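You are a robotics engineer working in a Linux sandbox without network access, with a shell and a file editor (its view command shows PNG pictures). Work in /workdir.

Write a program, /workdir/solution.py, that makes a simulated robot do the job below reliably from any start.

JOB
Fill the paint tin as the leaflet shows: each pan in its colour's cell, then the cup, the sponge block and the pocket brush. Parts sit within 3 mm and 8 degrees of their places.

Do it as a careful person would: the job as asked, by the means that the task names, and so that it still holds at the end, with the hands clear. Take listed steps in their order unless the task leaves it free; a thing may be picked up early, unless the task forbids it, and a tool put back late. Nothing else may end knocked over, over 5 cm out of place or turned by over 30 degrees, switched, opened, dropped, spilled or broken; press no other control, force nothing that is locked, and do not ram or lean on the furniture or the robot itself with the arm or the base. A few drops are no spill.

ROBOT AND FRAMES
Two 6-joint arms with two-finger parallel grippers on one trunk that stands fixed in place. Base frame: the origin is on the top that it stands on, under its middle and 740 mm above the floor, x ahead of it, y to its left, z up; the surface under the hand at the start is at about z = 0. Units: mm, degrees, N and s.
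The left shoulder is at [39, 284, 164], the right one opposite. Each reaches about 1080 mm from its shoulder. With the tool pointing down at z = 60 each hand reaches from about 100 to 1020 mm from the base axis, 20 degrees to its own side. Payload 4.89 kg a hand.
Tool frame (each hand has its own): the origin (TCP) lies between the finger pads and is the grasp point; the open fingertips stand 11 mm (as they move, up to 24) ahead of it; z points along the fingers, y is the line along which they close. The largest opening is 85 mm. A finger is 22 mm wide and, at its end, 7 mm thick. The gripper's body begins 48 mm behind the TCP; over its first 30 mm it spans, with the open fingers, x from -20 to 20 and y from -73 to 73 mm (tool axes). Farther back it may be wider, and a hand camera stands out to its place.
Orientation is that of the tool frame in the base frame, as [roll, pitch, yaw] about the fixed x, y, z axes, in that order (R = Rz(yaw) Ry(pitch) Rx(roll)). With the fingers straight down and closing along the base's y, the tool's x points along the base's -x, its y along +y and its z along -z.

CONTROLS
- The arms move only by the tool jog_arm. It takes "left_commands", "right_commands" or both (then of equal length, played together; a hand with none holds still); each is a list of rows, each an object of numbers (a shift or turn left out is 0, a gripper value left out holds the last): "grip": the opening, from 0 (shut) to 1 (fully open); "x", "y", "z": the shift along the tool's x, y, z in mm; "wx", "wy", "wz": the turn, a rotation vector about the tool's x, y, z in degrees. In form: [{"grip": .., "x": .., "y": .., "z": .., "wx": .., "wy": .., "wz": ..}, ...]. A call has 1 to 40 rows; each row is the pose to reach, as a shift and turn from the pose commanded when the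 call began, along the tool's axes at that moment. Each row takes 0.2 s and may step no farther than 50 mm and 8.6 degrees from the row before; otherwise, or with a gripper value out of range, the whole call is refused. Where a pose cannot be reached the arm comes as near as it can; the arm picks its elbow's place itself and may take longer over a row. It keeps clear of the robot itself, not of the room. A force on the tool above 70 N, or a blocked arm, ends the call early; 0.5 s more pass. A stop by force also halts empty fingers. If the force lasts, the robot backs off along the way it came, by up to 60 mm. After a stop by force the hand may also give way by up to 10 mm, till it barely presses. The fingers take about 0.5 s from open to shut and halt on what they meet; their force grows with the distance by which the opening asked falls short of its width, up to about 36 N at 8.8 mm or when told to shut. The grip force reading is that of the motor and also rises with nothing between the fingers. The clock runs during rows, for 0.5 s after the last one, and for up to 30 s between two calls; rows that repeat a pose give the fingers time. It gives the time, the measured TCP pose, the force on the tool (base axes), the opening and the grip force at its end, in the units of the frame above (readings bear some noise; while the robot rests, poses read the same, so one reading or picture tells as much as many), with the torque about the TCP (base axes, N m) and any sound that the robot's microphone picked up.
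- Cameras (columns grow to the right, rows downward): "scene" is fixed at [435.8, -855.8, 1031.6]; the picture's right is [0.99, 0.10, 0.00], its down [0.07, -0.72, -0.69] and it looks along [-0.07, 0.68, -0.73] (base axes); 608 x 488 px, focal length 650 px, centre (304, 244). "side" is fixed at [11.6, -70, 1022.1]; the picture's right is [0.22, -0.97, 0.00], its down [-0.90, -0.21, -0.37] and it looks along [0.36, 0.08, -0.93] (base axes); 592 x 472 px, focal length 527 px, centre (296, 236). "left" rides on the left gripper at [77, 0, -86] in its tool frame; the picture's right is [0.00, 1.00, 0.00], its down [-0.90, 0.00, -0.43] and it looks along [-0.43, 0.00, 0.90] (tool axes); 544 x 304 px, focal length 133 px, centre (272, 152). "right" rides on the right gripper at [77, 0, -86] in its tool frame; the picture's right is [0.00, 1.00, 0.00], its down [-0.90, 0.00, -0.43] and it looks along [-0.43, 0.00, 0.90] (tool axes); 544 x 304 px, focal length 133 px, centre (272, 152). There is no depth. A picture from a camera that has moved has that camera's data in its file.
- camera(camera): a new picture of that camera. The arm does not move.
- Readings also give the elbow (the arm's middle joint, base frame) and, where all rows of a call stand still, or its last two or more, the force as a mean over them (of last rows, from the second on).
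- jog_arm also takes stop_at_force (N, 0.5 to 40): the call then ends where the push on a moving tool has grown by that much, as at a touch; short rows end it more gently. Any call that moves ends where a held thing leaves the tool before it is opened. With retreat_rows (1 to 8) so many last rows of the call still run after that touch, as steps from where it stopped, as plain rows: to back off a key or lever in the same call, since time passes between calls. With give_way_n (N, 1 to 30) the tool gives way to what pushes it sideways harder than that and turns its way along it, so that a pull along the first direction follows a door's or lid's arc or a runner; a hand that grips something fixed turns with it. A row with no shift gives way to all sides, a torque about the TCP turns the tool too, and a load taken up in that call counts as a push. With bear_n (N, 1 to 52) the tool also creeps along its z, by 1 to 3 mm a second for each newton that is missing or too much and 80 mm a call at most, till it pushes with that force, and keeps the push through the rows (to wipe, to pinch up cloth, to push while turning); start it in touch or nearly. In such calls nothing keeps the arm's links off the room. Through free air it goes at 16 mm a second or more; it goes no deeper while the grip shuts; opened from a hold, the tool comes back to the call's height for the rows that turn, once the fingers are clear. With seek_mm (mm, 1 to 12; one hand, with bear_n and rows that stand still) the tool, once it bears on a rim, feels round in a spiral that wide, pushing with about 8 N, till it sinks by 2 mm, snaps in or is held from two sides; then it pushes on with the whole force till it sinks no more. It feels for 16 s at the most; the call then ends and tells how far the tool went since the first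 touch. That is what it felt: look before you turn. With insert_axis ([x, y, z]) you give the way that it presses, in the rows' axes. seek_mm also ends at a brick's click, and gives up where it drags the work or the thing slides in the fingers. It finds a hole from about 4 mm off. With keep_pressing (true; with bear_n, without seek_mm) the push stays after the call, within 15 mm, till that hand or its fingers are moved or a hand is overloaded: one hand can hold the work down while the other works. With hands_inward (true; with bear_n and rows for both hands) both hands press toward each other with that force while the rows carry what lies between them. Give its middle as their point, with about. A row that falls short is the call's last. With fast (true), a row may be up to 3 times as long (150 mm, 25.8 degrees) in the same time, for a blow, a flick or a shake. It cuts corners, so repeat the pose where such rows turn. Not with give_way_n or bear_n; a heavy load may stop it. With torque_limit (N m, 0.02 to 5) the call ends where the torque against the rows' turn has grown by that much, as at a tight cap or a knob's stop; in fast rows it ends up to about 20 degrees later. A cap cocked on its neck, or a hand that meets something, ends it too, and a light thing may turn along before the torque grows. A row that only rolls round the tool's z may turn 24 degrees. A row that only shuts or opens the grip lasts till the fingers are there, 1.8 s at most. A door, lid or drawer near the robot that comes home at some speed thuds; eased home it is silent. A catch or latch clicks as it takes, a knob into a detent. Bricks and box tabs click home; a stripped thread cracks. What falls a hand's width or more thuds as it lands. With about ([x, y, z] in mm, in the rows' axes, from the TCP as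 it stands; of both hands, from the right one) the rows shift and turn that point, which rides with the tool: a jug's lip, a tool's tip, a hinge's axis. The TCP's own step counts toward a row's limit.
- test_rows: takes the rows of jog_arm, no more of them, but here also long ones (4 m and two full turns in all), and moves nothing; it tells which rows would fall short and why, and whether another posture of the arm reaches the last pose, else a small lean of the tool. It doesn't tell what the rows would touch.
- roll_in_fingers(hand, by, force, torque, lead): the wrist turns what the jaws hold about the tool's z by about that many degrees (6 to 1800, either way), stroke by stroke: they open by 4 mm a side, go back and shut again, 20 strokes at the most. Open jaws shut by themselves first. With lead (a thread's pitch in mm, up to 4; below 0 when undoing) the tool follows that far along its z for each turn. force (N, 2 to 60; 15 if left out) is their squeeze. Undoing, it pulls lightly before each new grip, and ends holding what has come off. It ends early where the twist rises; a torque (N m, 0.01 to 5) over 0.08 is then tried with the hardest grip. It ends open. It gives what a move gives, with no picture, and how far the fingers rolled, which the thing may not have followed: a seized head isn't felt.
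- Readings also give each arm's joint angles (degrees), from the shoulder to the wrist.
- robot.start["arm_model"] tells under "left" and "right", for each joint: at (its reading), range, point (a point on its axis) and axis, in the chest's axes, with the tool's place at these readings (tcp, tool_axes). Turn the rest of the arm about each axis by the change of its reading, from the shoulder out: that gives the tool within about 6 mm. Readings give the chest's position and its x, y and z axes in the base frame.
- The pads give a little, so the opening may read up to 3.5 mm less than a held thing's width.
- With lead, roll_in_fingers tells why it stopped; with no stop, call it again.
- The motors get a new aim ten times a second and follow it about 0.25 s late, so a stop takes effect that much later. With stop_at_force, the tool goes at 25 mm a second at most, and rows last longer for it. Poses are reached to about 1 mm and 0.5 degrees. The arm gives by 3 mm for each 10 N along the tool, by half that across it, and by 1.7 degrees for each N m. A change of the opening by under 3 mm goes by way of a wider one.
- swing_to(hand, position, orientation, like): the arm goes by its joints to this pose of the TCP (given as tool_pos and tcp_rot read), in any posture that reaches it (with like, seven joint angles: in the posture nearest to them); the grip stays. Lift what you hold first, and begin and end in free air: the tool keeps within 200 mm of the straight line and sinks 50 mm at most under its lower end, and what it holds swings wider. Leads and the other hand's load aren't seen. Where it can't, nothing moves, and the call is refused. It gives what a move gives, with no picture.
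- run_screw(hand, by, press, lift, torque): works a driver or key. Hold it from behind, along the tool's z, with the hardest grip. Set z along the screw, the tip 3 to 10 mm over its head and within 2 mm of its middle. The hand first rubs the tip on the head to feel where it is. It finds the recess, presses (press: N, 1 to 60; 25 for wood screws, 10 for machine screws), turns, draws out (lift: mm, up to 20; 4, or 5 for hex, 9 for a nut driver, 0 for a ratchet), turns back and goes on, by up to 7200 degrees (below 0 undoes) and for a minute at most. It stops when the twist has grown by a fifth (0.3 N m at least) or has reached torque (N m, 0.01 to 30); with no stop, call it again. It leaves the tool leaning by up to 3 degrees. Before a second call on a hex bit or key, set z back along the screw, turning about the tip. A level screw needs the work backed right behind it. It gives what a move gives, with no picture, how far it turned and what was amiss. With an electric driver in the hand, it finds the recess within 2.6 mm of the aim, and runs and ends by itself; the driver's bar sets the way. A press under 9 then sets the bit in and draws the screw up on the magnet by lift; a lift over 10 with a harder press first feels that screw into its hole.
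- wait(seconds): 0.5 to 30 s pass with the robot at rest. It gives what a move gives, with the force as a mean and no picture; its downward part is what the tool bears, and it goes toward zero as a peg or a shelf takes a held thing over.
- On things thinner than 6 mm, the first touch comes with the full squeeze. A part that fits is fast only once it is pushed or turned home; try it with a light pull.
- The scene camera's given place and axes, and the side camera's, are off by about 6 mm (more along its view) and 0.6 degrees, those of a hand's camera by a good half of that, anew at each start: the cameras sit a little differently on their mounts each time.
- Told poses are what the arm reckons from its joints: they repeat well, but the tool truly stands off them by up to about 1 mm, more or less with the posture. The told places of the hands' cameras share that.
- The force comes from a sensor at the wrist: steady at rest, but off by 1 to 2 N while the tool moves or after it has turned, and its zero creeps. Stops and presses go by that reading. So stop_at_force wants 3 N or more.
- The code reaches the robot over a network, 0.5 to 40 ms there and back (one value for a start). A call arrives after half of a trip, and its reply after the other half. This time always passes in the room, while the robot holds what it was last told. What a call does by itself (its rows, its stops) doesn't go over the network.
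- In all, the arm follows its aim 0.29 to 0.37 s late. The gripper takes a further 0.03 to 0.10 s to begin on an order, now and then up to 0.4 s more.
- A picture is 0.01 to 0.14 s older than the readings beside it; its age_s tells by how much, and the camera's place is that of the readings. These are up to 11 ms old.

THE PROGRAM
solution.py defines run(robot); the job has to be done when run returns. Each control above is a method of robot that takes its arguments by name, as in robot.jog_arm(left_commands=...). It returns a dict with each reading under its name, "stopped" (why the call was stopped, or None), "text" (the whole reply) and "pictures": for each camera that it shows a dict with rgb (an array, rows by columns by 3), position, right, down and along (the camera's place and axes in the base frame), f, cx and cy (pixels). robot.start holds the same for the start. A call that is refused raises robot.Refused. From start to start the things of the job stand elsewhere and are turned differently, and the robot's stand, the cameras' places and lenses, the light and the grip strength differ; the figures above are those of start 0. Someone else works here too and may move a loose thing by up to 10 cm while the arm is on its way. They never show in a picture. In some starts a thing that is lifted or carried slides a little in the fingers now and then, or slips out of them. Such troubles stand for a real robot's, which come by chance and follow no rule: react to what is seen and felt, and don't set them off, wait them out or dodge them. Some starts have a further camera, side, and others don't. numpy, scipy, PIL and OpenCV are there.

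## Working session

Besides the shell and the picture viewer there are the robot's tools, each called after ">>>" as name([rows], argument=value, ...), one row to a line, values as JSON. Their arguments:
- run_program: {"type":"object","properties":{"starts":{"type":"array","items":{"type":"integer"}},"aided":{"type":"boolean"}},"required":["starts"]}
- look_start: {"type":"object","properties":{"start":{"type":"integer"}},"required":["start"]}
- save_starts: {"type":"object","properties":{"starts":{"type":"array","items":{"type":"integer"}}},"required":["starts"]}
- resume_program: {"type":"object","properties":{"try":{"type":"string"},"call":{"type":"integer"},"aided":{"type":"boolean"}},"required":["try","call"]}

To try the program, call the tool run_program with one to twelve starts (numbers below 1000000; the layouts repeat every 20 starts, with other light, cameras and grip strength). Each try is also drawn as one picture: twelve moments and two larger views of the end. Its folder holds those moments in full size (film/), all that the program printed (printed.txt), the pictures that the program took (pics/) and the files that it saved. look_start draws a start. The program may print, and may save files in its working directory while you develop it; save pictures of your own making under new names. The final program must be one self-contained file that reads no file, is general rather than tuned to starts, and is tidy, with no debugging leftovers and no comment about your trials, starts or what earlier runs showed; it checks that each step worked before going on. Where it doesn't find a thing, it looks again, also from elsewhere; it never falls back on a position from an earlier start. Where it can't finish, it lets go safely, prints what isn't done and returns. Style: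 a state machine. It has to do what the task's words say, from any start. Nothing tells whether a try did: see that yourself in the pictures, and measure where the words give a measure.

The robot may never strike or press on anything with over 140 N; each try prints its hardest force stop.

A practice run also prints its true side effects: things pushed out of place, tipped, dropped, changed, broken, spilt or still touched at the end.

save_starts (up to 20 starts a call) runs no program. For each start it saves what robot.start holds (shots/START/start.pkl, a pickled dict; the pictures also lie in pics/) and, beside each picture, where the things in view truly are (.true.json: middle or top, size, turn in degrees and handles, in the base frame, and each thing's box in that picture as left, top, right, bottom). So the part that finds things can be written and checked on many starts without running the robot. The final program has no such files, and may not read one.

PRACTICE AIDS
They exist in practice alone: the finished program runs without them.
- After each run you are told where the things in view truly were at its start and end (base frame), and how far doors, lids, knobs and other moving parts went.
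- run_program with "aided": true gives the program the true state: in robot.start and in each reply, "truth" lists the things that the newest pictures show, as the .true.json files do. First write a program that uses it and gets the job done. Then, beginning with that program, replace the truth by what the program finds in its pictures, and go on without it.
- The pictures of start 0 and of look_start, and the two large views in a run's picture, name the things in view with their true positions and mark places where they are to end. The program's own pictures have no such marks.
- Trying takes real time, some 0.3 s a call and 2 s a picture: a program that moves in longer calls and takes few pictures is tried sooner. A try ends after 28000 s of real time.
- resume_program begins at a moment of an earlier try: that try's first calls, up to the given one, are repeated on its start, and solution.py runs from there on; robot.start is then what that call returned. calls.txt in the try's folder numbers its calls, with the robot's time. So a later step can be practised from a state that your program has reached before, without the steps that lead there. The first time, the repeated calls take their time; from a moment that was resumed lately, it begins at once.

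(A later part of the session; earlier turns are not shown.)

```bash
cd /workdir && cat src/80_job.py
```

```text
# ---------------------------------------------------------------------------------------------------------------------
# The job
# ---------------------------------------------------------------------------------------------------------------------

LOOKOUTS = ((450, -40, 330), (400, 60, 380), (420, -180, 380), (420, 180, 380))
CHART_POSES = (((118, 26, 62), (0, 20, -20)), ((85, -10, 62), (90, 70, 110)),
               ((70, 26, 62), (180, 160, -160)), ((85, 0, 62), (-90, -70, -110)))
SURVEY_EYES = ((70, 30), (200, 60), (220, 190), (90, 190), (-40, 190), (-40, 385), (90, 385), (220, 385))
SEARCH_EYES = SURVEY_EYES + ((90, 480), (-120, 90), (-120, -70))
OVERVIEW = (64, 0, 205), -47 * X  # the tool's place over the tin, and its shift in its own axes
TABLE = np.array([95.0, 0, 0]), np.array([250.0, 530])  # the middle and half the size of the area that is searched
RIM_SHOWS = 0.04  # the least rim_strength of the white pan's top
TRIES = 16  # for each place
SEARCHES = 3  # of the whole table, for each place
STEPS = 700  # of the state machine


class State(enum.Enum):
    FIND_TIN = enum.auto()
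    CALIBRATE = enum.auto()
    SURVEY = enum.auto()
    OVERVIEW = enum.auto()
    CHOOSE = enum.auto()
    INSPECT = enum.auto()
    PEER = enum.auto()
    PICK = enum.auto()
    CARRY = enum.auto()
    INSERT = enum.auto()
    PUT_DOWN = enum.auto()
    CHECK = enum.auto()
    NUDGE = enum.auto()
    SEARCH_TIN = enum.auto()
    SEARCH_NEAR = enum.auto()
    SEARCH_TABLE = enum.auto()
    RECOVER = enum.auto()
    REVIEW = enum.auto()
    FINISH = enum.auto()
    DONE = enum.auto()


class Job:
    """The state machine. Each state is a method that returns the next state; any Trouble leads to RECOVER."""

    def __init__(self, robot):
        self.rig, self.room = Rig(robot), Room()
        self.arm = self.rig.right  # the one at work; the other one is parked
        self.calibrated = set()  # arms
        self.tin_view = None  # the whole tin, as it was after the last part went in
        self.tries, self.searches = collections.Counter(), collections.Counter()  # by place
        self.name = None  # of the place that is to be filled next
        self.part = self.plan = None
        self.views = []  # the close views of that part
        self.holding = False
        self.setbacks = 0  # since it was taken
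        self.lost = None  # a part that isn't where it was last known
        self.reviewed = False

    def run(self):
        state = State.FIND_TIN
        for step in range(STEPS + 20):
            if step >= STEPS and state is State.CHOOSE:
                state = State.FINISH
            try:
                state = getattr(self, state.name.lower())()
            except (Trouble, self.rig.robot.Refused) as trouble:
                print(f"{state.name.lower()} ({self.name}): {trouble}")
                state = State.DONE if state is State.FINISH else State.RECOVER
            if state is State.DONE:
                break
        missing = [name for name in PLACES if name not in self.room.placed]
        print("Not in place: " + ", ".join(missing) if missing else "The tin is filled.")

    # Moving and looking

    def space(self):
        return Space(self.room, self.arm, self.part if self.holding else None)

    def use(self, arm):
        if arm is not self.arm:
            self.space().travel(self.arm.park, FULL_OPENING)
            self.arm = arm

    def look(self):
        view = self.arm.look()
        view.evidence = evidence(view, self.room)
        return view

    def look_from(self, eye, target):
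        """A view of the target from about this place; None where the hand can't get there."""
        space = self.space()
        for pose in itertools.islice(space.viewpoints(eye, target, FULL_OPENING), 3):
            way = space.way_to(pose, FULL_OPENING)
            if way and not self.arm.move(way, opening=FULL_OPENING, settle=1):
                return self.look()
        return None

    def look_round(self, target, toward, sights, count):
        """Views of a target, each from a bearing (counted from toward), distance and height."""
        views = []
        for arm in sorted(self.rig.arms, key=lambda arm: abs(target[1] - arm.base[1]) - 120 * (arm is self.arm)):
            for bearing, distance, height in sights:
                if len(views) < count:
                    self.use(arm)
                    eye = target * (1, 1, 0) + distance * turn(bearing * Z) @ toward + height * Z
                    views += filter(None, [self.look_from(eye, target)])
        return views

    def survey_side(self, places, shift=(0, 0, 0)):
        eyes = [self.room.tin.world((x, self.arm.sign * y, 215)) + shift for x, y in places]
        return list(filter(None, (self.look_from(eye, eye * (1, 1, 0) + 25 * X) for eye in eyes)))

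    def load(self):
        return self.plan.grip.local(self.part.kind.skin)

    def check_hold(self):
        self.part.pose = self.arm.pose @ self.plan.grip.inverse()
        if not -4 < self.arm.opening - self.plan.width < 2.5:
            self.holding, self.lost = False, self.part
            self.room.loose.remove(self.part)
            raise Trouble(f"the fingers are {self.arm.opening:.1f} mm apart and don't hold it")

    def let_go(self):
        self.arm.grip(self.plan.leaving)
        self.holding = False
        self.arm.go([hover(self.arm.aim, self.plan.leaving)], step=10, settle=1)

    def lower(self, tool, beyond, touch):
        """Goes down to a pose and on by a little, till a touch. Returns how far above the pose it ended."""
        up = way_up(tool)
        if not self.arm.move([tool.shifted(9 * up)], step=5, touch=touch + 2):
            self.arm.move([tool.shifted(-beyond * up)], step=2, touch=touch, settle=1)
        return (self.arm.pose.p - tool.p) @ up

    def count_as_placed(self):
        self.part.pose = self.room.tin @ PLACES[self.name]
        self.room.loose.remove(self.part)
        self.room.placed[self.name] = self.part
        return State.OVERVIEW

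    # The states

    def find_tin(self):
        self.searches["tin"] += 1
        if self.searches["tin"] > SEARCHES:
            print("The tin and its leaflet can't be made out.")
            return State.FINISH
        for arm in self.rig.arms:
            arm.go([arm.aim.shifted(max(arm.park.p[2] - arm.aim.p[2], 1) * Z), arm.park], opening=FULL_OPENING)
        self.arm, self.calibrated, self.views = self.rig.right, set(), []
        for place in LOOKOUTS[self.searches["tin"] - 1:]:
            self.space().travel(Pose(place, DOWN), settle=1)
            view = self.arm.look()
            tin = find_tin(view)
            leaflet = tin and find_leaflet(view, tin)
            if leaflet:
                self.room.tin, self.room.leaflet = tin, leaflet
                return State.CALIBRATE
        return State.FIND_TIN

    def calibrate(self):
        arm, room = self.arm, self.room
        poses = [min((room.tin @ Pose(place, turn(yaw * Z) @ DOWN) for yaw in yaws),
                     key=lambda pose: strain(arm, pose) == np.inf) for place, yaws in CHART_POSES]
        sightings = []
        for pose in sorted(poses, key=lambda pose: arm.posture(pose).twist):
            self.space().travel(pose, FULL_OPENING, settle=2)
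            view = arm.look()
            sightings += filter(None, [sight_tin(view, find_chart(view, room.tin))])
        if len(sightings) < 3:
            raise Trouble(f"the {arm.side} camera doesn't make out the chart")
        room.tin = calibrate(arm, [edges for _, edges in sightings], room.tin, bool(self.calibrated))
        self.views += [edges.view for _, edges in sightings]
        arm.balance = white_balance([edges.view for _, edges in sightings], room.tin)
        return State.SURVEY

    def survey(self):
        arm, room = self.arm, self.room
        self.views += self.survey_side(SURVEY_EYES)
        sightings = filter(None, (sight_tin(view, room.tin) for view in self.views if view.arm is arm))
        room.tin = calibrate(arm, [edges for _, edges in sightings], room.tin, bool(self.calibrated))
        self.calibrated.add(arm)
        if len(self.calibrated) < 2:
            self.use(self.rig.other(arm))
            return State.CALIBRATE
        room.leaflet = refit_leaflet(self.views, room.leaflet)
        for view in self.views:
            view.evidence = evidence(view, room)
        find_parts(self.views, room, room.tin.world(TABLE[0]), TABLE[1])
        return State.OVERVIEW

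    def overview(self):
        """Keeps a picture of the whole tin, by which a part that falls onto it can be found."""
        poses = [self.room.tin @ Pose(OVERVIEW[0], turn(yaw * Z) @ DOWN) @ Pose(OVERVIEW[1]) for yaw in (0, 90, -90)]
        self.tin_view = None
        for pose in sorted(poses, key=lambda pose: pose.gap(self.arm.aim)[1]):
            way = self.space().way_to(pose, FULL_OPENING)
            if way:
                self.arm.go(way, opening=FULL_OPENING, settle=2)
                self.tin_view = self.look()
                break
        return State.CHOOSE

    def choose(self):
        """Takes up the next place in the leaflet's order. The white pan is only told from the others' bottoms once
        all of them show their paint, so pans that hide it are turned up first."""
        if self.lost:
            return State.SEARCH_TIN
        room = self.room
        self.name = next((name for name in PLACES if name not in room.placed
                          and self.tries[name] < TRIES and self.searches[name] <= SEARCHES), None)
        if not self.name:
            return State.FINISH if self.reviewed else State.REVIEW
        named = name_parts(room)
        self.part = named.get(self.name)
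        unseen = [name for name in COLOURS if name not in named and name not in room.placed]
        if self.name in unseen or (self.name == "white" and unseen):
            unnamed = [part for part in room.loose if part.kind is PAN and part not in named.values()
                       and not (part.inspected and part.upright and not part.rim)]
            self.part = max(unnamed, key=lambda part: part.merit, default=self.part)
        return State.INSPECT if self.part else State.SEARCH_TABLE

    def inspect(self):
        """Looks at the part closely, from three sides."""
        part, room = self.part, self.room
        self.tries[self.name] += 1
        if self.tries[self.name] > TRIES:
            return State.CHOOSE
        middle = part.pose.world(part.look.seat.p * (part.kind is BRUSH))
        on_side = 50 < part.tilt < 130 and part.kind is not BRUSH
        toward = unit(part.pose.R[:, 2 if on_side else 1] * (1, 1, 0))
        sights = [(bearing, 115 if on_side else 70, 160) for bearing in (0, 180)]
        sights += [(90, 70, 160), (270, 70, 160), (45, 90, 200), (225, 90, 200), (135, 90, 200), (315, 90, 200)]
        self.views = self.look_round(middle, toward, sights, 3)
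        room.loose.remove(part)
        if room.in_tin(middle, 10):
            room.loose += filter(None, [recognise(self.views, room, middle * (1, 1, 0) + FLOOR * Z, part)])
        else:
            find_parts(self.views, room, middle, np.array([25.0, 25.0]), part)
        self.part = min(room.loose, key=lambda other: np.linalg.norm(other.pose.p - part.pose.p), default=None)
        if not self.part or np.linalg.norm(self.part.pose.p - part.pose.p) > 25:
            self.lost = part
            return State.CHOOSE
        self.part.inspected = True
        if self.part.look in (SIDE, END):
            face_paint(self.part, self.views, part.pose)
        return State.PEER if self.part.look is BLANK else State.PICK

    def peer(self):
        """Tells the white pan's top from any pan's bottom, by the rim round the paint, seen from very near."""
        part, room = self.part, self.room
        if "white" not in room.placed:
            face = part.seen
            sights = [(bearing, distance, face.p[2] + height) for distance, height in ((48, 48), (55, 62), (62, 90))
                      for bearing in (0, 180, 90, 270)]
            views = self.look_round(face.p, unit(face.R[:, 0] * (1, 1, 0)), sights, 4)
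            rims = [rim for rim in (rim_strength(view, face) for view in views) if rim is not None]
            note("peer", rims=rims)
            if len(rims) < 3:
                part.flat = False
                return State.PICK
            part.rim = min(np.median(rims), 3 * RIM_SHOWS)
        if part.rim < RIM_SHOWS:
            part.pose, part.rim = part.pose @ Pose(R=turn(180 * Y)), 0.0
        return State.PICK

    def pick(self):
        part = self.part
        name = self.name if name_parts(self.room).get(self.name) is part else None
        if name and is_seated(self.room, name, part.pose, along=1.6 if part.kind is BRUSH else 2.2):
            return self.count_as_placed()
        if name == BRUSH.name and is_seated(self.room, name, part.pose, along=20):
            return State.NUDGE
        if not name and part.upright and not self.room.in_tin(part.pose.p):
            return State.CHOOSE
        for plan in itertools.islice(plans(self.room, self.rig, part, name), 8):
            self.use(plan.arm)
            tool, goal = part.pose @ plan.grip, plan.goal @ plan.grip
            above = hover(tool, plan.taking)
            way = self.space().way_to(above, plan.taking)
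            if way and self.arm.reaches(way + [tool, above, hover(goal, plan.width), goal]):
                break
        else:
            raise Trouble("no grip has room")
        self.plan, self.setbacks = plan, 0
        self.arm.go(way, opening=plan.taking, settle=1)
        view = self.look()
        seen = part.seen
        merit, again = part.look.fit([view], seen, (1, 1, 0.3, 1, 1, 3))
        note("hover", merit=merit, gap=again.gap(seen))
        if view.shows(seen.world(part.look.patch)).all() and (merit < 0.35 or again.gap(seen)[0] > 2.5):
            raise Trouble("it isn't where it was seen")
        settle(part, self.views + [view], self.room)
        tool = part.pose @ plan.grip
        self.arm.go([hover(tool, plan.taking)])
        if self.lower(tool, 0, 4) > 1.5:
            raise Trouble("the fingers met something on the way down")
        self.arm.grip(plan.width - 10)
        slip = plan.grip.R @ tool.local(self.arm.pose.p) * np.abs(1 - np.abs(plan.grip.R[:, 1]))
        plan.grip = plan.grip.shifted(slip)
        self.holding = True
        self.check_hold()
        note("gripped", slip=slip)
        return State.CARRY

    def carry(self):
        plan, load = self.plan, self.load()
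        self.arm.move([hover(self.arm.aim, plan.width, load)], step=10)
        self.check_hold()
        note("lifted")
        way = self.space().way_to(hover(plan.goal @ plan.grip, plan.width, load), load=load)
        if not way:
            raise Trouble("no clear way with it in the hand")
        stopped = self.arm.move(way, step=25, settle=2)
        self.check_hold()
        if stopped:
            raise Trouble(stopped)
        return State.INSERT if plan.final else State.PUT_DOWN

    def insert(self):
        plan, room = self.plan, self.room
        goal = room.tin.inverse() @ plan.goal
        before = room.tin.p
        room.follow_tin(self.look(), Solid(self.part.pose, self.part.kind.half + 3))
        tool = room.tin @ goal @ plan.grip
        self.arm.go([hover(tool, plan.width, self.load())])
        height = self.lower(tool, 0 if self.part.kind is BRUSH else 3, 3.5)
        note("insert", shift=room.tin.p - before, height=height, seen=before is not room.tin.p)
        self.check_hold()
        if height > 2 and self.part.kind is not BRUSH:
            self.arm.feel_in()
            height = self.arm.pose.p[2] - tool.p[2]
            note("seek", height=height, moved=self.arm.pose.p - tool.p)
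            self.check_hold()
        if height > 2:
            raise Trouble(f"it stays {height:.1f} mm above its seat")
        self.let_go()
        return State.CHECK

    def put_down(self):
        self.look()
        height = self.lower(self.plan.goal @ self.plan.grip, 4, 3.5)
        note("put down", height=height)
        self.check_hold()
        self.let_go()
        return State.INSPECT

    def check(self):
        """The brush has no stop along its length, so it is measured from three sides."""
        view = self.look()
        self.room.follow_tin(view, Solid(self.part.pose, self.part.kind.half + 3))
        if self.part.kind is not BRUSH and shows_in_place([view], self.room, self.name, self.part):
            return self.count_as_placed()
        return State.INSPECT

    def nudge(self):
        """Pushes the brush along its cradles to its place, with the back of a shut finger."""
        place = self.room.tin @ PLACES[BRUSH.name]
        off = place.local(self.part.pose.p)[2]
        out = np.sign(off) * place.R[:, 2]
        end = place.p + (BRUSH.half[2] + FINGER_THICKNESS) * out + (tip_reach(0) - 0.5) * Z
        for side in (1, -1):
            tool = Pose(end, np.column_stack([np.cross(Z, side * out), side * out, -Z]))
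            start = tool.shifted((abs(off) + 3) * out)
            way = self.space().way_to(hover(start, 0), 0)
            if way:
                self.arm.go(way, opening=0, settle=3)
                if self.lower(start, 0, 4) > 1.5 or self.arm.move([tool], step=2, touch=5, settle=2):
                    raise Trouble("the finger met something")
                self.arm.go([tool.shifted(3 * out), hover(tool.shifted(3 * out), 0)], step=10)
                self.part.pose = place
                return State.INSPECT
        raise Trouble("no clear way to the brush's end")

    def search_tin(self):
        """Compares the tin with its last picture, and looks closely where it has changed."""
        room, before = self.room, self.tin_view
        if before:
            self.use(before.arm)
            self.space().travel(before.tool, FULL_OPENING, settle=2)
            sights = [(bearing, 60, 175) for bearing in (0, 120, 240, 60, 180, 300)]
            found = []
            for spot in strays(before, self.look(), room)[:3]:
                if not any(part.merit > 0.75 for part in found):
                    found += filter(None, [recognise(self.look_round(spot, X, sights, 3), room, spot, self.lost)])
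                    note("stray", spot=spot, merit=[part.merit for part in found])
            if found:
                self.part, self.lost = max(found, key=lambda part: part.merit), None
                room.loose = [other for other in room.loose if other.pose.gap(self.part.pose)[0] > 10] + [self.part]
                return State.INSPECT
        return State.SEARCH_NEAR

    def search_near(self):
        """Looks round the place where a part was lost."""
        middle, self.lost = self.lost.pose.p * (1, 1, 0), None
        sights = [(bearing, 90, 215) for bearing in (0, 90, 180, 270, 45, 135, 225, 315)]
        find_parts(self.look_round(middle, X, sights, 4), self.room, middle, np.array([130.0, 130.0]))
        return State.CHOOSE

    def search_table(self):
        """Looks over the whole table again, from other places each time."""
        self.searches[self.name] += 1
        if self.searches[self.name] <= SEARCHES:
            shift = turn(137 * self.searches[self.name] * Z) @ (45 * X) + 15 * Z
            views = []
            for arm in (self.arm, self.rig.other(self.arm)):
                self.use(arm)
                views += self.survey_side(SEARCH_EYES, shift)
            find_parts(views, self.room, self.room.tin.world(TABLE[0]), TABLE[1] + 30)
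        return State.CHOOSE

    def recover(self):
        """Draws the hand up, and puts down what it holds: on a free spot, or at last right where it is."""
        room, plan, part = self.room, self.plan, self.part
        self.arm.move([hover(self.arm.aim, self.arm.opening, self.load() if self.holding else None)], step=10)
        if not self.holding:
            return State.CHOOSE if len(self.calibrated) == 2 else State.FIND_TIN
        self.check_hold()
        self.setbacks += 1
        self.plan = replace(plan, leaving=plan.width + 8, final=False)
        goals = on_spots(free_spots(room, self.rig, part)[self.setbacks - 1:], part.kind, plan.goal.R)
        for goal in sorted(goals, key=lambda goal: strain(self.arm, goal @ plan.grip) + goal.gap(part.pose)[0] / 5):
            if stroke_is_clear(self.space(), goal @ plan.grip, (plan.width, self.plan.leaving), MARGINS[1]):
                self.plan.goal = goal
                return State.CARRY
        drop = part.pose.p[2] - room.ground(part.pose.p) - part.kind.extent(part.pose.R[2])
        self.plan.goal = part.pose.shifted(-drop * Z)
        return State.PUT_DOWN

    def review(self):
        """Looks once more whether every part still sits in its place."""
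        room, self.reviewed = self.room, True
        eyes = room.tin.world(grid((0,), (-80, -27, 27, 80), (160,)))
        views = list(filter(None, (self.look_from(eye, eye * (1, 1, 0)) for eye in eyes)))
        for name, part in list(room.placed.items()):
            del room.placed[name]
            nearest = best_views(views, part.seen.p, 2)
            for view in nearest:
                view.evidence = evidence(view, room)
            if not nearest or shows_in_place(nearest, room, name, part):
                room.placed[name] = part
            else:
                room.loose.append(part)
        return State.CHOOSE

    def finish(self):
        self.space().travel(self.arm.park, FULL_OPENING)
        return State.DONE


def is_seated(room, name, pose, play=2.2, along=2.2):
    """Whether a part in this pose sits in its place, with this play across its z and along it."""
    off = (room.tin @ PLACES[name]).inverse() @ pose
    askew = 0 if name in (CUP.name, BRUSH.name) else angle(off.R[:, 0], X)
    return (np.linalg.norm(off.p[:2]) < play and abs(off.p[2]) < along
            and angle(off.R[:, 2], Z) < 7 and min(askew, 180 - askew) < 7)


def shows_in_place(views, room, name, part):
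    """Whether the views leave no doubt that a part sits in its place."""
    seat = room.tin @ PLACES[name] @ part.look.seat
    merit, seen = part.look.fit(views, seat, (2, 2, 0.01, 0.01, 0.01, 5))
    colour = part.look.colour(views, room, seen)
    note("check", merit=merit, gap=seen.gap(seat), unlike=unlike(colour, part.colour))
    return (merit > 0.38 and unlike(colour, part.colour) < 0.4
            and is_seated(room, name, seen @ part.look.seat.inverse(), play=1.7))


def run(robot):
    Job(robot).run()
```

```bash
cd /workdir && cat src/65_find.py
```

```text
# ---------------------------------------------------------------------------------------------------------------------
# Finding the parts
# ---------------------------------------------------------------------------------------------------------------------

GROUND_LEVEL = 175.0  # colours are given as they look beside a mat or table of this brightness
LEAST_MERIT = 0.47
LEAST_CHANGE = 0.055


def tint(colours):
    """The colours without their brightness, so that shadows drop out: log(red / green) and log(green / blue)."""
    logs = np.log(np.asarray(colours, np.float32) + 8)
    return logs[..., :2] - logs[..., 1:]


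def from_segment(points, a, b):
    share = np.clip((points - a) @ (b - a) / ((b - a) @ (b - a) + 1e-9), 0, 1)
    return np.linalg.norm(points - a - share[..., None] * (b - a), axis=-1)


def unlike(colour, paint):
    """How far a colour is from a paint, which gloss may have paled."""
    return np.hypot(from_segment(tint(colour), 0.7 * tint(paint), 1.2 * tint(paint)),
                    0.5 * np.log((max(colour) + 20) / (max(paint) + 20)))


def evidence(view, room):
    """An image of four values: from -1 where the view shows the tint of tin, mat or table to 1 where it doesn't
    (0 where a known thing stands), and the log of red, green and blue. It is NaN behind the hand."""
    colours = view.rgb / view.arm.balance
    tints = tint(cv2.GaussianBlur(colours, (0, 0), 0.5))
    mat = [block(room.tin, MAT_X, MAT_Y, (0, MAT_TOP)).corners()]
    tin = [block(room.tin, TIN_X, TIN_Y, (MAT_TOP, RIM_TOP)).corners()]
    others = tin_stops(room.tin) + room.rests + leaflet_solids(room.leaflet)
    others += [Solid(room.tin @ Pose(middle), np.r_[SWATCH_HALF, 0]) for middle in SWATCHES.values()]
    others += [part.solid for part in room.placed.values()]
    known = ~view.cover([solid.corners() for solid in others], grow=1) & (view.free > 0)
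    on_tin = view.cover(tin, grow=1)
    reach = view.cover([block(room.tin, (-130, 300), (-470, 470), (0, 0)).corners()])
    near_mat = view.cover(mat, grow=3)
    on_mat = cv2.erode(view.cover([mat[0][1::2]]).astype(np.uint8), np.ones((7, 7), np.uint8)) > 0

    def typical(where, usual):
        return np.median(tints[where], 0) if where.sum() > 1500 else np.array(usual, np.float32)

    mat_tint = typical(on_mat & known & ~on_tin, (0.04, 0.12))
    wood_tint = typical(reach & known & ~near_mat, (0.22, 0.37))
    odd = np.select([on_tin, on_mat, near_mat],
                    [from_segment(tints, 0 * mat_tint, 1.25 * mat_tint) / 0.075,
                     from_segment(tints, 0.9 * mat_tint, 1.25 * mat_tint) / 0.065,
                     from_segment(tints, 0.9 * mat_tint, 1.5 * wood_tint) / 0.075],
                    from_segment(tints, 0.7 * wood_tint, 1.4 * wood_tint) / 0.09)
    image = np.dstack([np.clip(2 * odd - 2, -1, 1) * known, np.log(colours + 20)]).astype(np.float32)
    image[view.free == 0] = np.nan
    return image


class Look:
    """A way in which a part shows in pictures. It has a frame of its own, whose pose in the part's is seat.
    Its colour, which is one of paints, is read at the points of patch."""
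    innermost = False

    def __init__(self, kind, seat, wire, rests, paints, patch):
        self.kind, self.seat, self.wire, self.paints, self.patch = kind, seat, wire, paints, patch
        leans = [np.zeros(3)] + [25 * axis for axis in (X, -X, Y, -Y) if kind is not BRUSH]
        yaws = np.arange(0, 360, 8) if kind is BRUSH else np.arange(0, 180, 15)
        self.starts = np.array([turn(yaw * Z) @ turn(lean) @ rest
                                for rest, lean, yaw in itertools.product(rests, leans, yaws)])

    def merit(self, views, places, axes):
        """For many poses at once: how well they explain the views, up to 1."""
        raise NotImplementedError

    def guesses(self, views, spot, shifts, count):
        """The best few poses on the ground at these shifts from a spot, by climbing from many starts."""
        axes = np.repeat(self.starts, len(shifts), 0)
        places = spot + np.tile(shifts, (len(self.starts), 1))
        up = axes[:, 2] @ self.seat.R.T
        places[:, 2] += self.kind.extent(up) + up @ self.seat.p
        merit = self.merit(views, places, axes).reshape(-1, len(shifts))
        starts = np.argsort(-merit.max(1))[:8]
        starts = len(shifts) * starts + merit[starts].argmax(1)
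        places, axes = places[starts], axes[starts]
        random = np.random.default_rng(0)
        for size in (2.2, 1.6, 1.2, 0.9, 0.6):
            steps = random.normal(size=(40, 6)) * size * np.r_[1, 1, 1, [55 / self.kind.half.max()] * 3]
            steps[0] = 0
            places = (places[:, None] + steps[:, :3]).reshape(-1, 3)
            axes = (turn(steps[:, 3:]) @ axes[:, None]).reshape(-1, 3, 3)
            merit = self.merit(views, places, axes).reshape(-1, len(steps))
            best = merit.argmax(1) + len(steps) * np.arange(len(merit))
            places, axes = places[best], axes[best]
        return [Pose(places[i], axes[i]) for i in np.argsort(-merit.max(1))[:count]]

    def fit(self, views, pose, spread=(3, 3, 3, 10, 10, 10)):
        """Lays its edges on the views' edges. Returns the merit and the pose."""
        pose, edges = fit_outline(views, pose, self.wire.outline, spread, (2.5, 2, 2, 1.5, 1.5), self.innermost)
        return (self.merit(views, pose.p[None], pose.R[None])[0] + agreement(pose, edges)[1]) / 2, pose

    def colour(self, views, room, pose):
        """The tint that the least glossy view shows, with the brightness taken against the ground round it."""
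        ring = circle_edges(pose.p, 38, 24)[0]
        ring[:, 2] = room.ground(ring)
        colours = np.array([np.median(view.colours(pose.world(self.patch)), 0) for view in views]) + 1
        grounds = [np.percentile(view.colours(ring).max(1) / np.where(room.in_tin(ring), 1.2, 1), 65) for view in views]
        purest = colours[colours.min(1).argmin()]
        return purest / purest.max() * GROUND_LEVEL * np.median(colours.max(1) / grounds)


class Silhouette(Look):
    """A body of this shape that differs from the ground all over."""

    def __init__(self, kind, shape, seat, rests, paint, patch, markings=()):
        super().__init__(kind, seat, Wire(shape.edges(2.5) + [(outline, Z, Z, True) for outline in markings]),
                         rests, [paint], patch)
        self.rough = Wire(shape.edges(7.4))

    def gain(self, inside, outside):
        contrast = np.minimum(np.abs(inside - outside)[:, 1:].max(1) / 0.35, 1)
        return 0.35 * (inside[:, 0] - outside[:, 0]) + 0.3 * contrast

    def merit(self, views, places, axes):
        points, normals = self.rough.points, self.rough.normals
        outward = 1.8 * unit(normals.sum(1))
        merit = np.zeros(len(places))
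        for view in views:
            eyes = np.einsum("nij,ni->nj", axes, view.camera.p - places)
            facing = np.einsum("mkj,nj->nmk", normals, eyes) > (normals * points[:, None]).sum(2)
            pose, point = np.nonzero(facing[..., 0] != facing[..., 1])
            inside, outside = (sample(view.evidence, view.pixels(
                places[pose] + np.einsum("nij,nj->ni", axes[pose], points[point] + side * outward[point])))
                for side in (-1, 1))
            gain = np.nan_to_num(self.gain(inside, outside))
            merit += np.bincount(pose, gain, len(places)) / np.bincount(pose, minlength=len(places))
        return merit / len(views)


class Handle(Silhouette):
    """The brush's red half. The other half mirrors the ground, and only tells the two ends apart."""

    def gain(self, inside, outside):
        return np.clip((inside - outside) @ np.array([0, 1, -1, 0]) / 0.6, -1, 1)

    def merit(self, views, places, axes):
        metal = places[:, None] + grid((-3, 0, 3), (-3, 0, 3), (-38, -48, -58, -82)) @ axes.transpose(0, 2, 1)
        there = np.mean([np.nan_to_num(sample(view.evidence, view.pixels(metal))[..., 0]) for view in views], (0, 2))
        return 0.9 * super().merit(views, places, axes) + 0.15 * (there + 1)


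class Face(Look):
    """The face of a pan that looks up, as a patch of one colour. The pan's sides mirror the ground and tell little."""
    innermost = True

    def __init__(self, half, seat, paints=(COLOURS["white"],)):
        super().__init__(PAN, seat, Wire(box_edges(np.array(half), 2.0, sharp=False)), [np.eye(3)], paints,
                         grid((-0.45, 0, 0.45), (-0.55, 0, 0.55), (0,)) * half)
        self.border, along = rectangle_edges(np.zeros(3), half[:2], 4.8)
        self.outward = np.cross(along, Z)

    def merit(self, views, places, axes):
        probes = np.vstack([self.patch[[0, 2, 6, 8]]] + [self.border + out * self.outward for out in (-1.6, 0.8, 2.0)])
        points = places[:, None] + probes @ axes.transpose(0, 2, 1)
        merit = np.zeros(len(places))
        for view in views:
            seen = sample(view.evidence, view.pixels(points))[..., 1:]
            change = np.abs(seen[:, 4:] - seen[:, :4].mean(1, keepdims=True)).max(2).reshape(len(places), 3, -1)
            inside, outside = change[:, 0], change[:, 1:].max(1)
            merit += np.nan_to_num((outside - inside) / (outside + inside + 0.08)).mean(1)
        return 1.3 * merit / len(views) - 0.15 * (1 - axes[:, 2, 2])


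PAINT = Face((8.2, 13.65, 0.5), Pose(6.8 * Z), [paint for name, paint in COLOURS.items() if name != "white"])
BLANK = Face((9.3, 14.8, 0.05), Pose(7 * Z))  # the white pan's top, or any pan's bottom
SIDE = Face((7, 15, 0.05), Pose((9.5, 0, -0.5), turn(90 * Y)))
END = Face((9.5, 7, 0.05), Pose((0, 15, -0.5), turn(-90 * X)))
SPONGE_LOOK = Silhouette(SPONGE, Kind("", (33.3, 25.2, 17)), Pose(), [np.eye(3), turn(90 * X), turn(90 * Y)],
                         (200, 171, 86), grid((-4, 4), (-4, 4), (-3, 3)))
CUP_LOOK = Silhouette(CUP, CUP, Pose(), [np.eye(3), turn(90 * Y)], (139, 159, 174),
                      circle_edges(10.5 * Z, 15.5, 12)[0], [circle_edges(11 * Z, 14, 30)])
BRUSH_LOOK = Handle(BRUSH, Kind("", (10.8, 10.8, 59), round=True), Pose(30 * Z), [turn(90 * Y)], (155, 50, 50),
                    grid((0,), (0,), (-20, -10, 0, 10, 20)))
LOOKS = (PAINT, BLANK, SIDE, END, SPONGE_LOOK, CUP_LOOK, BRUSH_LOOK)


def best_views(views, point, count):
    """The nearest views that show a point, from places well apart."""
    around = point + grid((-12, 12), (-12, 12), (0,))
    chosen = []
    for view in sorted(views, key=lambda view: np.linalg.norm(view.camera.p - point)):
        sight = view.camera.p - point
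        apart = all(angle(sight, other.camera.p - point) > 10 for other in chosen)
        if apart and angle(sight, Z) < 58 and view.shows(around).all():
            chosen.append(view)
    return chosen[:count]


def spots(views, room, middle, half):
    """Places within a rectangle where the views agree that something stands on the ground, the clearest first."""
    xs, ys = (np.arange(-h - 30, h + 30, 2.0) for h in half)
    points = middle * (1, 1, 0) + np.stack([*np.meshgrid(xs, ys, indexing="ij"), np.zeros((len(xs), len(ys)))], -1)
    points[..., 2] = room.ground(points)
    total, weight = np.zeros((2, *points.shape[:2]))
    for view in views:
        seen = np.nan_to_num(sample(view.evidence, view.pixels(points + 13 * Z))[..., 0])
        steep = unit(view.camera.p - points)[..., 2]
        total += seen * steep ** 4 * (steep > 0.5)
        weight += np.abs(seen) * steep ** 4 * (steep > 0.5)
    filled = np.maximum(total / (weight + 0.15), 0).astype(np.float32)
    blob = cv2.GaussianBlur(filled, (0, 0), 3) - cv2.GaussianBlur(filled, (0, 0), 11)
    peaks = (blob == cv2.dilate(blob, np.ones((11, 11), np.uint8))) & (blob > 0.15)
    peaks[:15] = peaks[-15:] = peaks[:, :15] = peaks[:, -15:] = False
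    peaks &= ~room.in_tin(points, -4)
    return points[peaks][np.argsort(-blob[peaks])]


def strays(before, after, room):
    """Places on the tin where two views from one pose differ, the clearest first."""
    xs, ys = (np.arange(low - 30, high + 30, 1.5) for low, high in (TIN_X, TIN_Y))
    points = room.tin.world(grid(xs, ys, (FLOOR,))).reshape(len(xs), len(ys), 3)
    shown = before.shows(points + 12 * Z) & after.shows(points + 12 * Z)
    old, new = (np.log(cv2.GaussianBlur(view.colours(points + 12 * Z) * shown[..., None], (0, 0), 1.5) + 20)
                for view in (before, after))
    edginess = cv2.GaussianBlur(np.hypot(*np.gradient(old, axis=(0, 1))), (0, 0), 1.5)
    change = (np.abs(new - old) - 1.6 * edginess).max(2)
    blob = cv2.GaussianBlur(np.clip(change, 0, 0.2), (0, 0), 6)
    peaks = (blob == cv2.dilate(blob, np.ones((25, 25), np.uint8))) & (blob > LEAST_CHANGE) & room.in_tin(points, 10)
    return list(points[peaks][np.argsort(-blob[peaks])])


def settle(part, views, room):
    """Fits a part's pose again. It is taken to lie level on the ground unless it clearly leans on something."""
    look, kind, seat = part.look, part.kind, part.seat
    merit, pose = look.fit(views, part.seen)
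    part.pose = pose = pose @ seat.inverse()
    if kind.round and part.tilt > 3:
        across = unit(np.cross(Z, pose.R[:, 2]))
        part.pose = pose = Pose(pose.p, np.column_stack([np.cross(across, pose.R[:, 2]), across, pose.R[:, 2]]))
    up = np.eye(3)[np.abs(pose.R[2]).argmax()] * np.sign(pose.R[2])
    lean = angle(pose.R @ up, Z)
    drop = pose.p[2] - room.ground(pose.p) - kind.extent(up)
    raised = kind is BRUSH and drop > 4
    level = pose.nudged(np.r_[0, 0, 0, lean * unit(np.cross(pose.R @ up, Z))])
    if not raised:
        sight = np.mean([(pose.p - view.camera.p) / (view.camera.p - pose.p)[2] for view in views], 0)
        level = level.shifted(drop * sight)
    for _ in range(2):
        level_merit, level = look.fit(views, level @ seat, (3, 3, 2 if raised else 0.01, 0.01, 0.01, 10))
        level = level @ seat.inverse()
    around = np.vstack([pose.world(1.2 * kind.skin), pose.p])
    propped = np.ptp(room.ground(around)) > 0 or room.in_tin(around, 10).any()
    is_level = level_merit > merit - (0.25 if not propped else 0.1 if lean < 12 and abs(drop) < 2.5 else 0.02)
    part.pose, part.flat = level if is_level else pose, is_level and not raised


def recognise(views, room, spot, known=None):
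    """The loose part that best explains what the views show at a spot; None if none does. known is a part that is
    thought to be about there. On the tin, which is busy and mirrors, nothing else is sought."""
    on_tin = room.in_tin(spot, 10)
    taken = Obstacles(room.furniture() + [part.solid for part in room.placed.values()])
    parts = []
    for look in [look for look in LOOKS if not (known and on_tin) or look.kind is known.kind]:
        same = known and known.look is look
        paints = [known.colour] if same and on_tin else look.paints
        aside = (-12, -6, 0, 6, 12) if on_tin or look.kind is BRUSH else (-4, 0, 4)
        heights = (0, 5, 10, 15) if on_tin else (0, 8) if look.kind is BRUSH else (0,)
        guesses = look.guesses(views, spot, grid(aside, aside, heights), 6 if len(heights) > 1 else 2)
        for guess in guesses + ([known.seen] if same else []):
            merit, pose = look.fit(views, guess)
            colour = look.colour(views, room, pose)
            merit -= 2 * max(min(unlike(colour, paint) for paint in paints) - (0.25 if on_tin else 0.1), 0)
            pose = pose @ look.seat.inverse()
            if taken.distance(pose.p[None])[0] > 2 and pose.p[2] > room.ground(pose.p) - 4:
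                parts.append(Part(look, pose, paints[0] if same and on_tin else colour, merit))
    part = max(parts, key=lambda part: part.merit, default=None)
    if not part or part.merit < LEAST_MERIT + 0.1 * room.in_tin(part.pose.p):
        return None
    settle(part, views, room)
    return part


def face_paint(part, views, believed):
    """Of a pan that lies on a side: makes its z point to the paint, which is darker or more colourful than the
    bottom. Where the two faces look alike, the direction that was believed before stays."""
    paintedness = []
    for end in (1, -1):
        normal = end * part.pose.R[:, 2]
        points = part.pose.world(grid((-4, 0, 4), (-7, 0, 7), (7.3 * end,)))
        view = min(views, key=lambda view: angle(view.camera.p - part.pose.p, normal))
        colour = np.median(view.colours(points), 0)
        paintedness.append(np.linalg.norm(tint(colour)) - np.log(colour.max() + 20))
    lead = paintedness[0] - paintedness[1] + 0.15 * np.sign(part.pose.R[:, 2] @ believed.R[:, 2])
    note("paint side", p=np.array(paintedness))
    if lead < 0:
        part.pose = part.pose @ Pose(R=turn(180 * part.look.seat.R[:, 2]))


def rim_strength(view, face):
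    """How deep a furrow a near view shows along the nearest edge of a pan's blank face; None if it doesn't show that
    edge. Round the paint runs a rim with a furrow, while from the bottom to the side the shade changes in steps."""
    eye = face.local(view.camera.p)
    axis = np.abs(eye[:2]).argmax()
    out, along = np.eye(3)[axis] * np.sign(eye[axis]), np.eye(3)[1 - axis]
    edge = out * PAN.half - 0.5 * Z
    across = unit(np.cross(along, eye - edge))
    length = PAN.half[1 - axis] - 2.5
    strip = face.world(edge + np.arange(-length, length, 0.5)[:, None, None] * along
                       + np.arange(-3.7, 3.1, 0.2)[:, None] * across * np.sign(across @ out))
    if (eye - edge) @ out < 0.33 * eye[2] or not view.shows(strip).all():
        return None
    shade = np.log(sample(view.rgb, view.pixels(strip), cv2.INTER_CUBIC)[..., 2] + 10)
    shade = cv2.GaussianBlur(shade, (0, 0), sigmaX=0.6, sigmaY=1)
    banks = np.minimum(np.maximum.accumulate(shade, 1), np.maximum.accumulate(shade[:, ::-1], 1)[:, ::-1])
    return np.percentile((banks - shade).max(1), 85)


def brush_rests(brush):
    level = Pose(brush.pose.p * (1, 1, 0), brush.pose.R @ turn(-90 * Y))
    return [block(level, (x - 5, x + 5), (-16, 16), (0, brush.pose.p[2] + 3)) for x in (-40, 40)]


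def find_parts(views, room, middle, half, known=None):
    """Makes the room's loose parts within a rectangle, but for any on the tin, those that the views show there.
    known is the part at which all of them were aimed, if there is one."""
    room.loose = [part for part in room.loose
                  if (np.abs(part.pose.p - middle)[:2] > half).any() or room.in_tin(part.pose.p)]
    found = []
    for spot in spots(views, room, middle, half):
        nearest = views if known else best_views(views, spot, 4)
        found += [recognise(nearest, room, spot, known)] if nearest else []
    for part in sorted(filter(None, found), key=lambda part: (part.kind is not BRUSH, -part.merit)):
        taken = [other.solid for other in room.loose + list(room.placed.values())]
        taken += room.rests * (part.kind is not BRUSH)
        if not taken or Obstacles(taken).distance(part.pose.p[None])[0] > 4:
            room.loose.append(part)
            if part.kind is BRUSH and not (part.flat or room.rests or room.placed):
                room.rests = brush_rests(part)


def name_parts(room):
    """The loose parts by the names of their places. Pans are named all together, by their paint."""
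    named = {part.kind.name: part for part in sorted(room.loose, key=lambda part: part.merit) if part.kind is not PAN}
    pans = [part for part in room.loose if part.kind is PAN and part.tilt < 50]
    names = [name for name in COLOURS if name not in room.placed]
    if pans and names:
        costs = np.array([[min(unlike(pan.colour, COLOURS[name]), 0.4) ** 2 - 0.01 * pan.merit - 0.3 * pan.rim
                           for name in names] for pan in pans])
        named.update({names[j]: pans[i] for i, j in zip(*linear_sum_assignment(costs)) if costs[i, j] < 0.22 ** 2})
    return named
```

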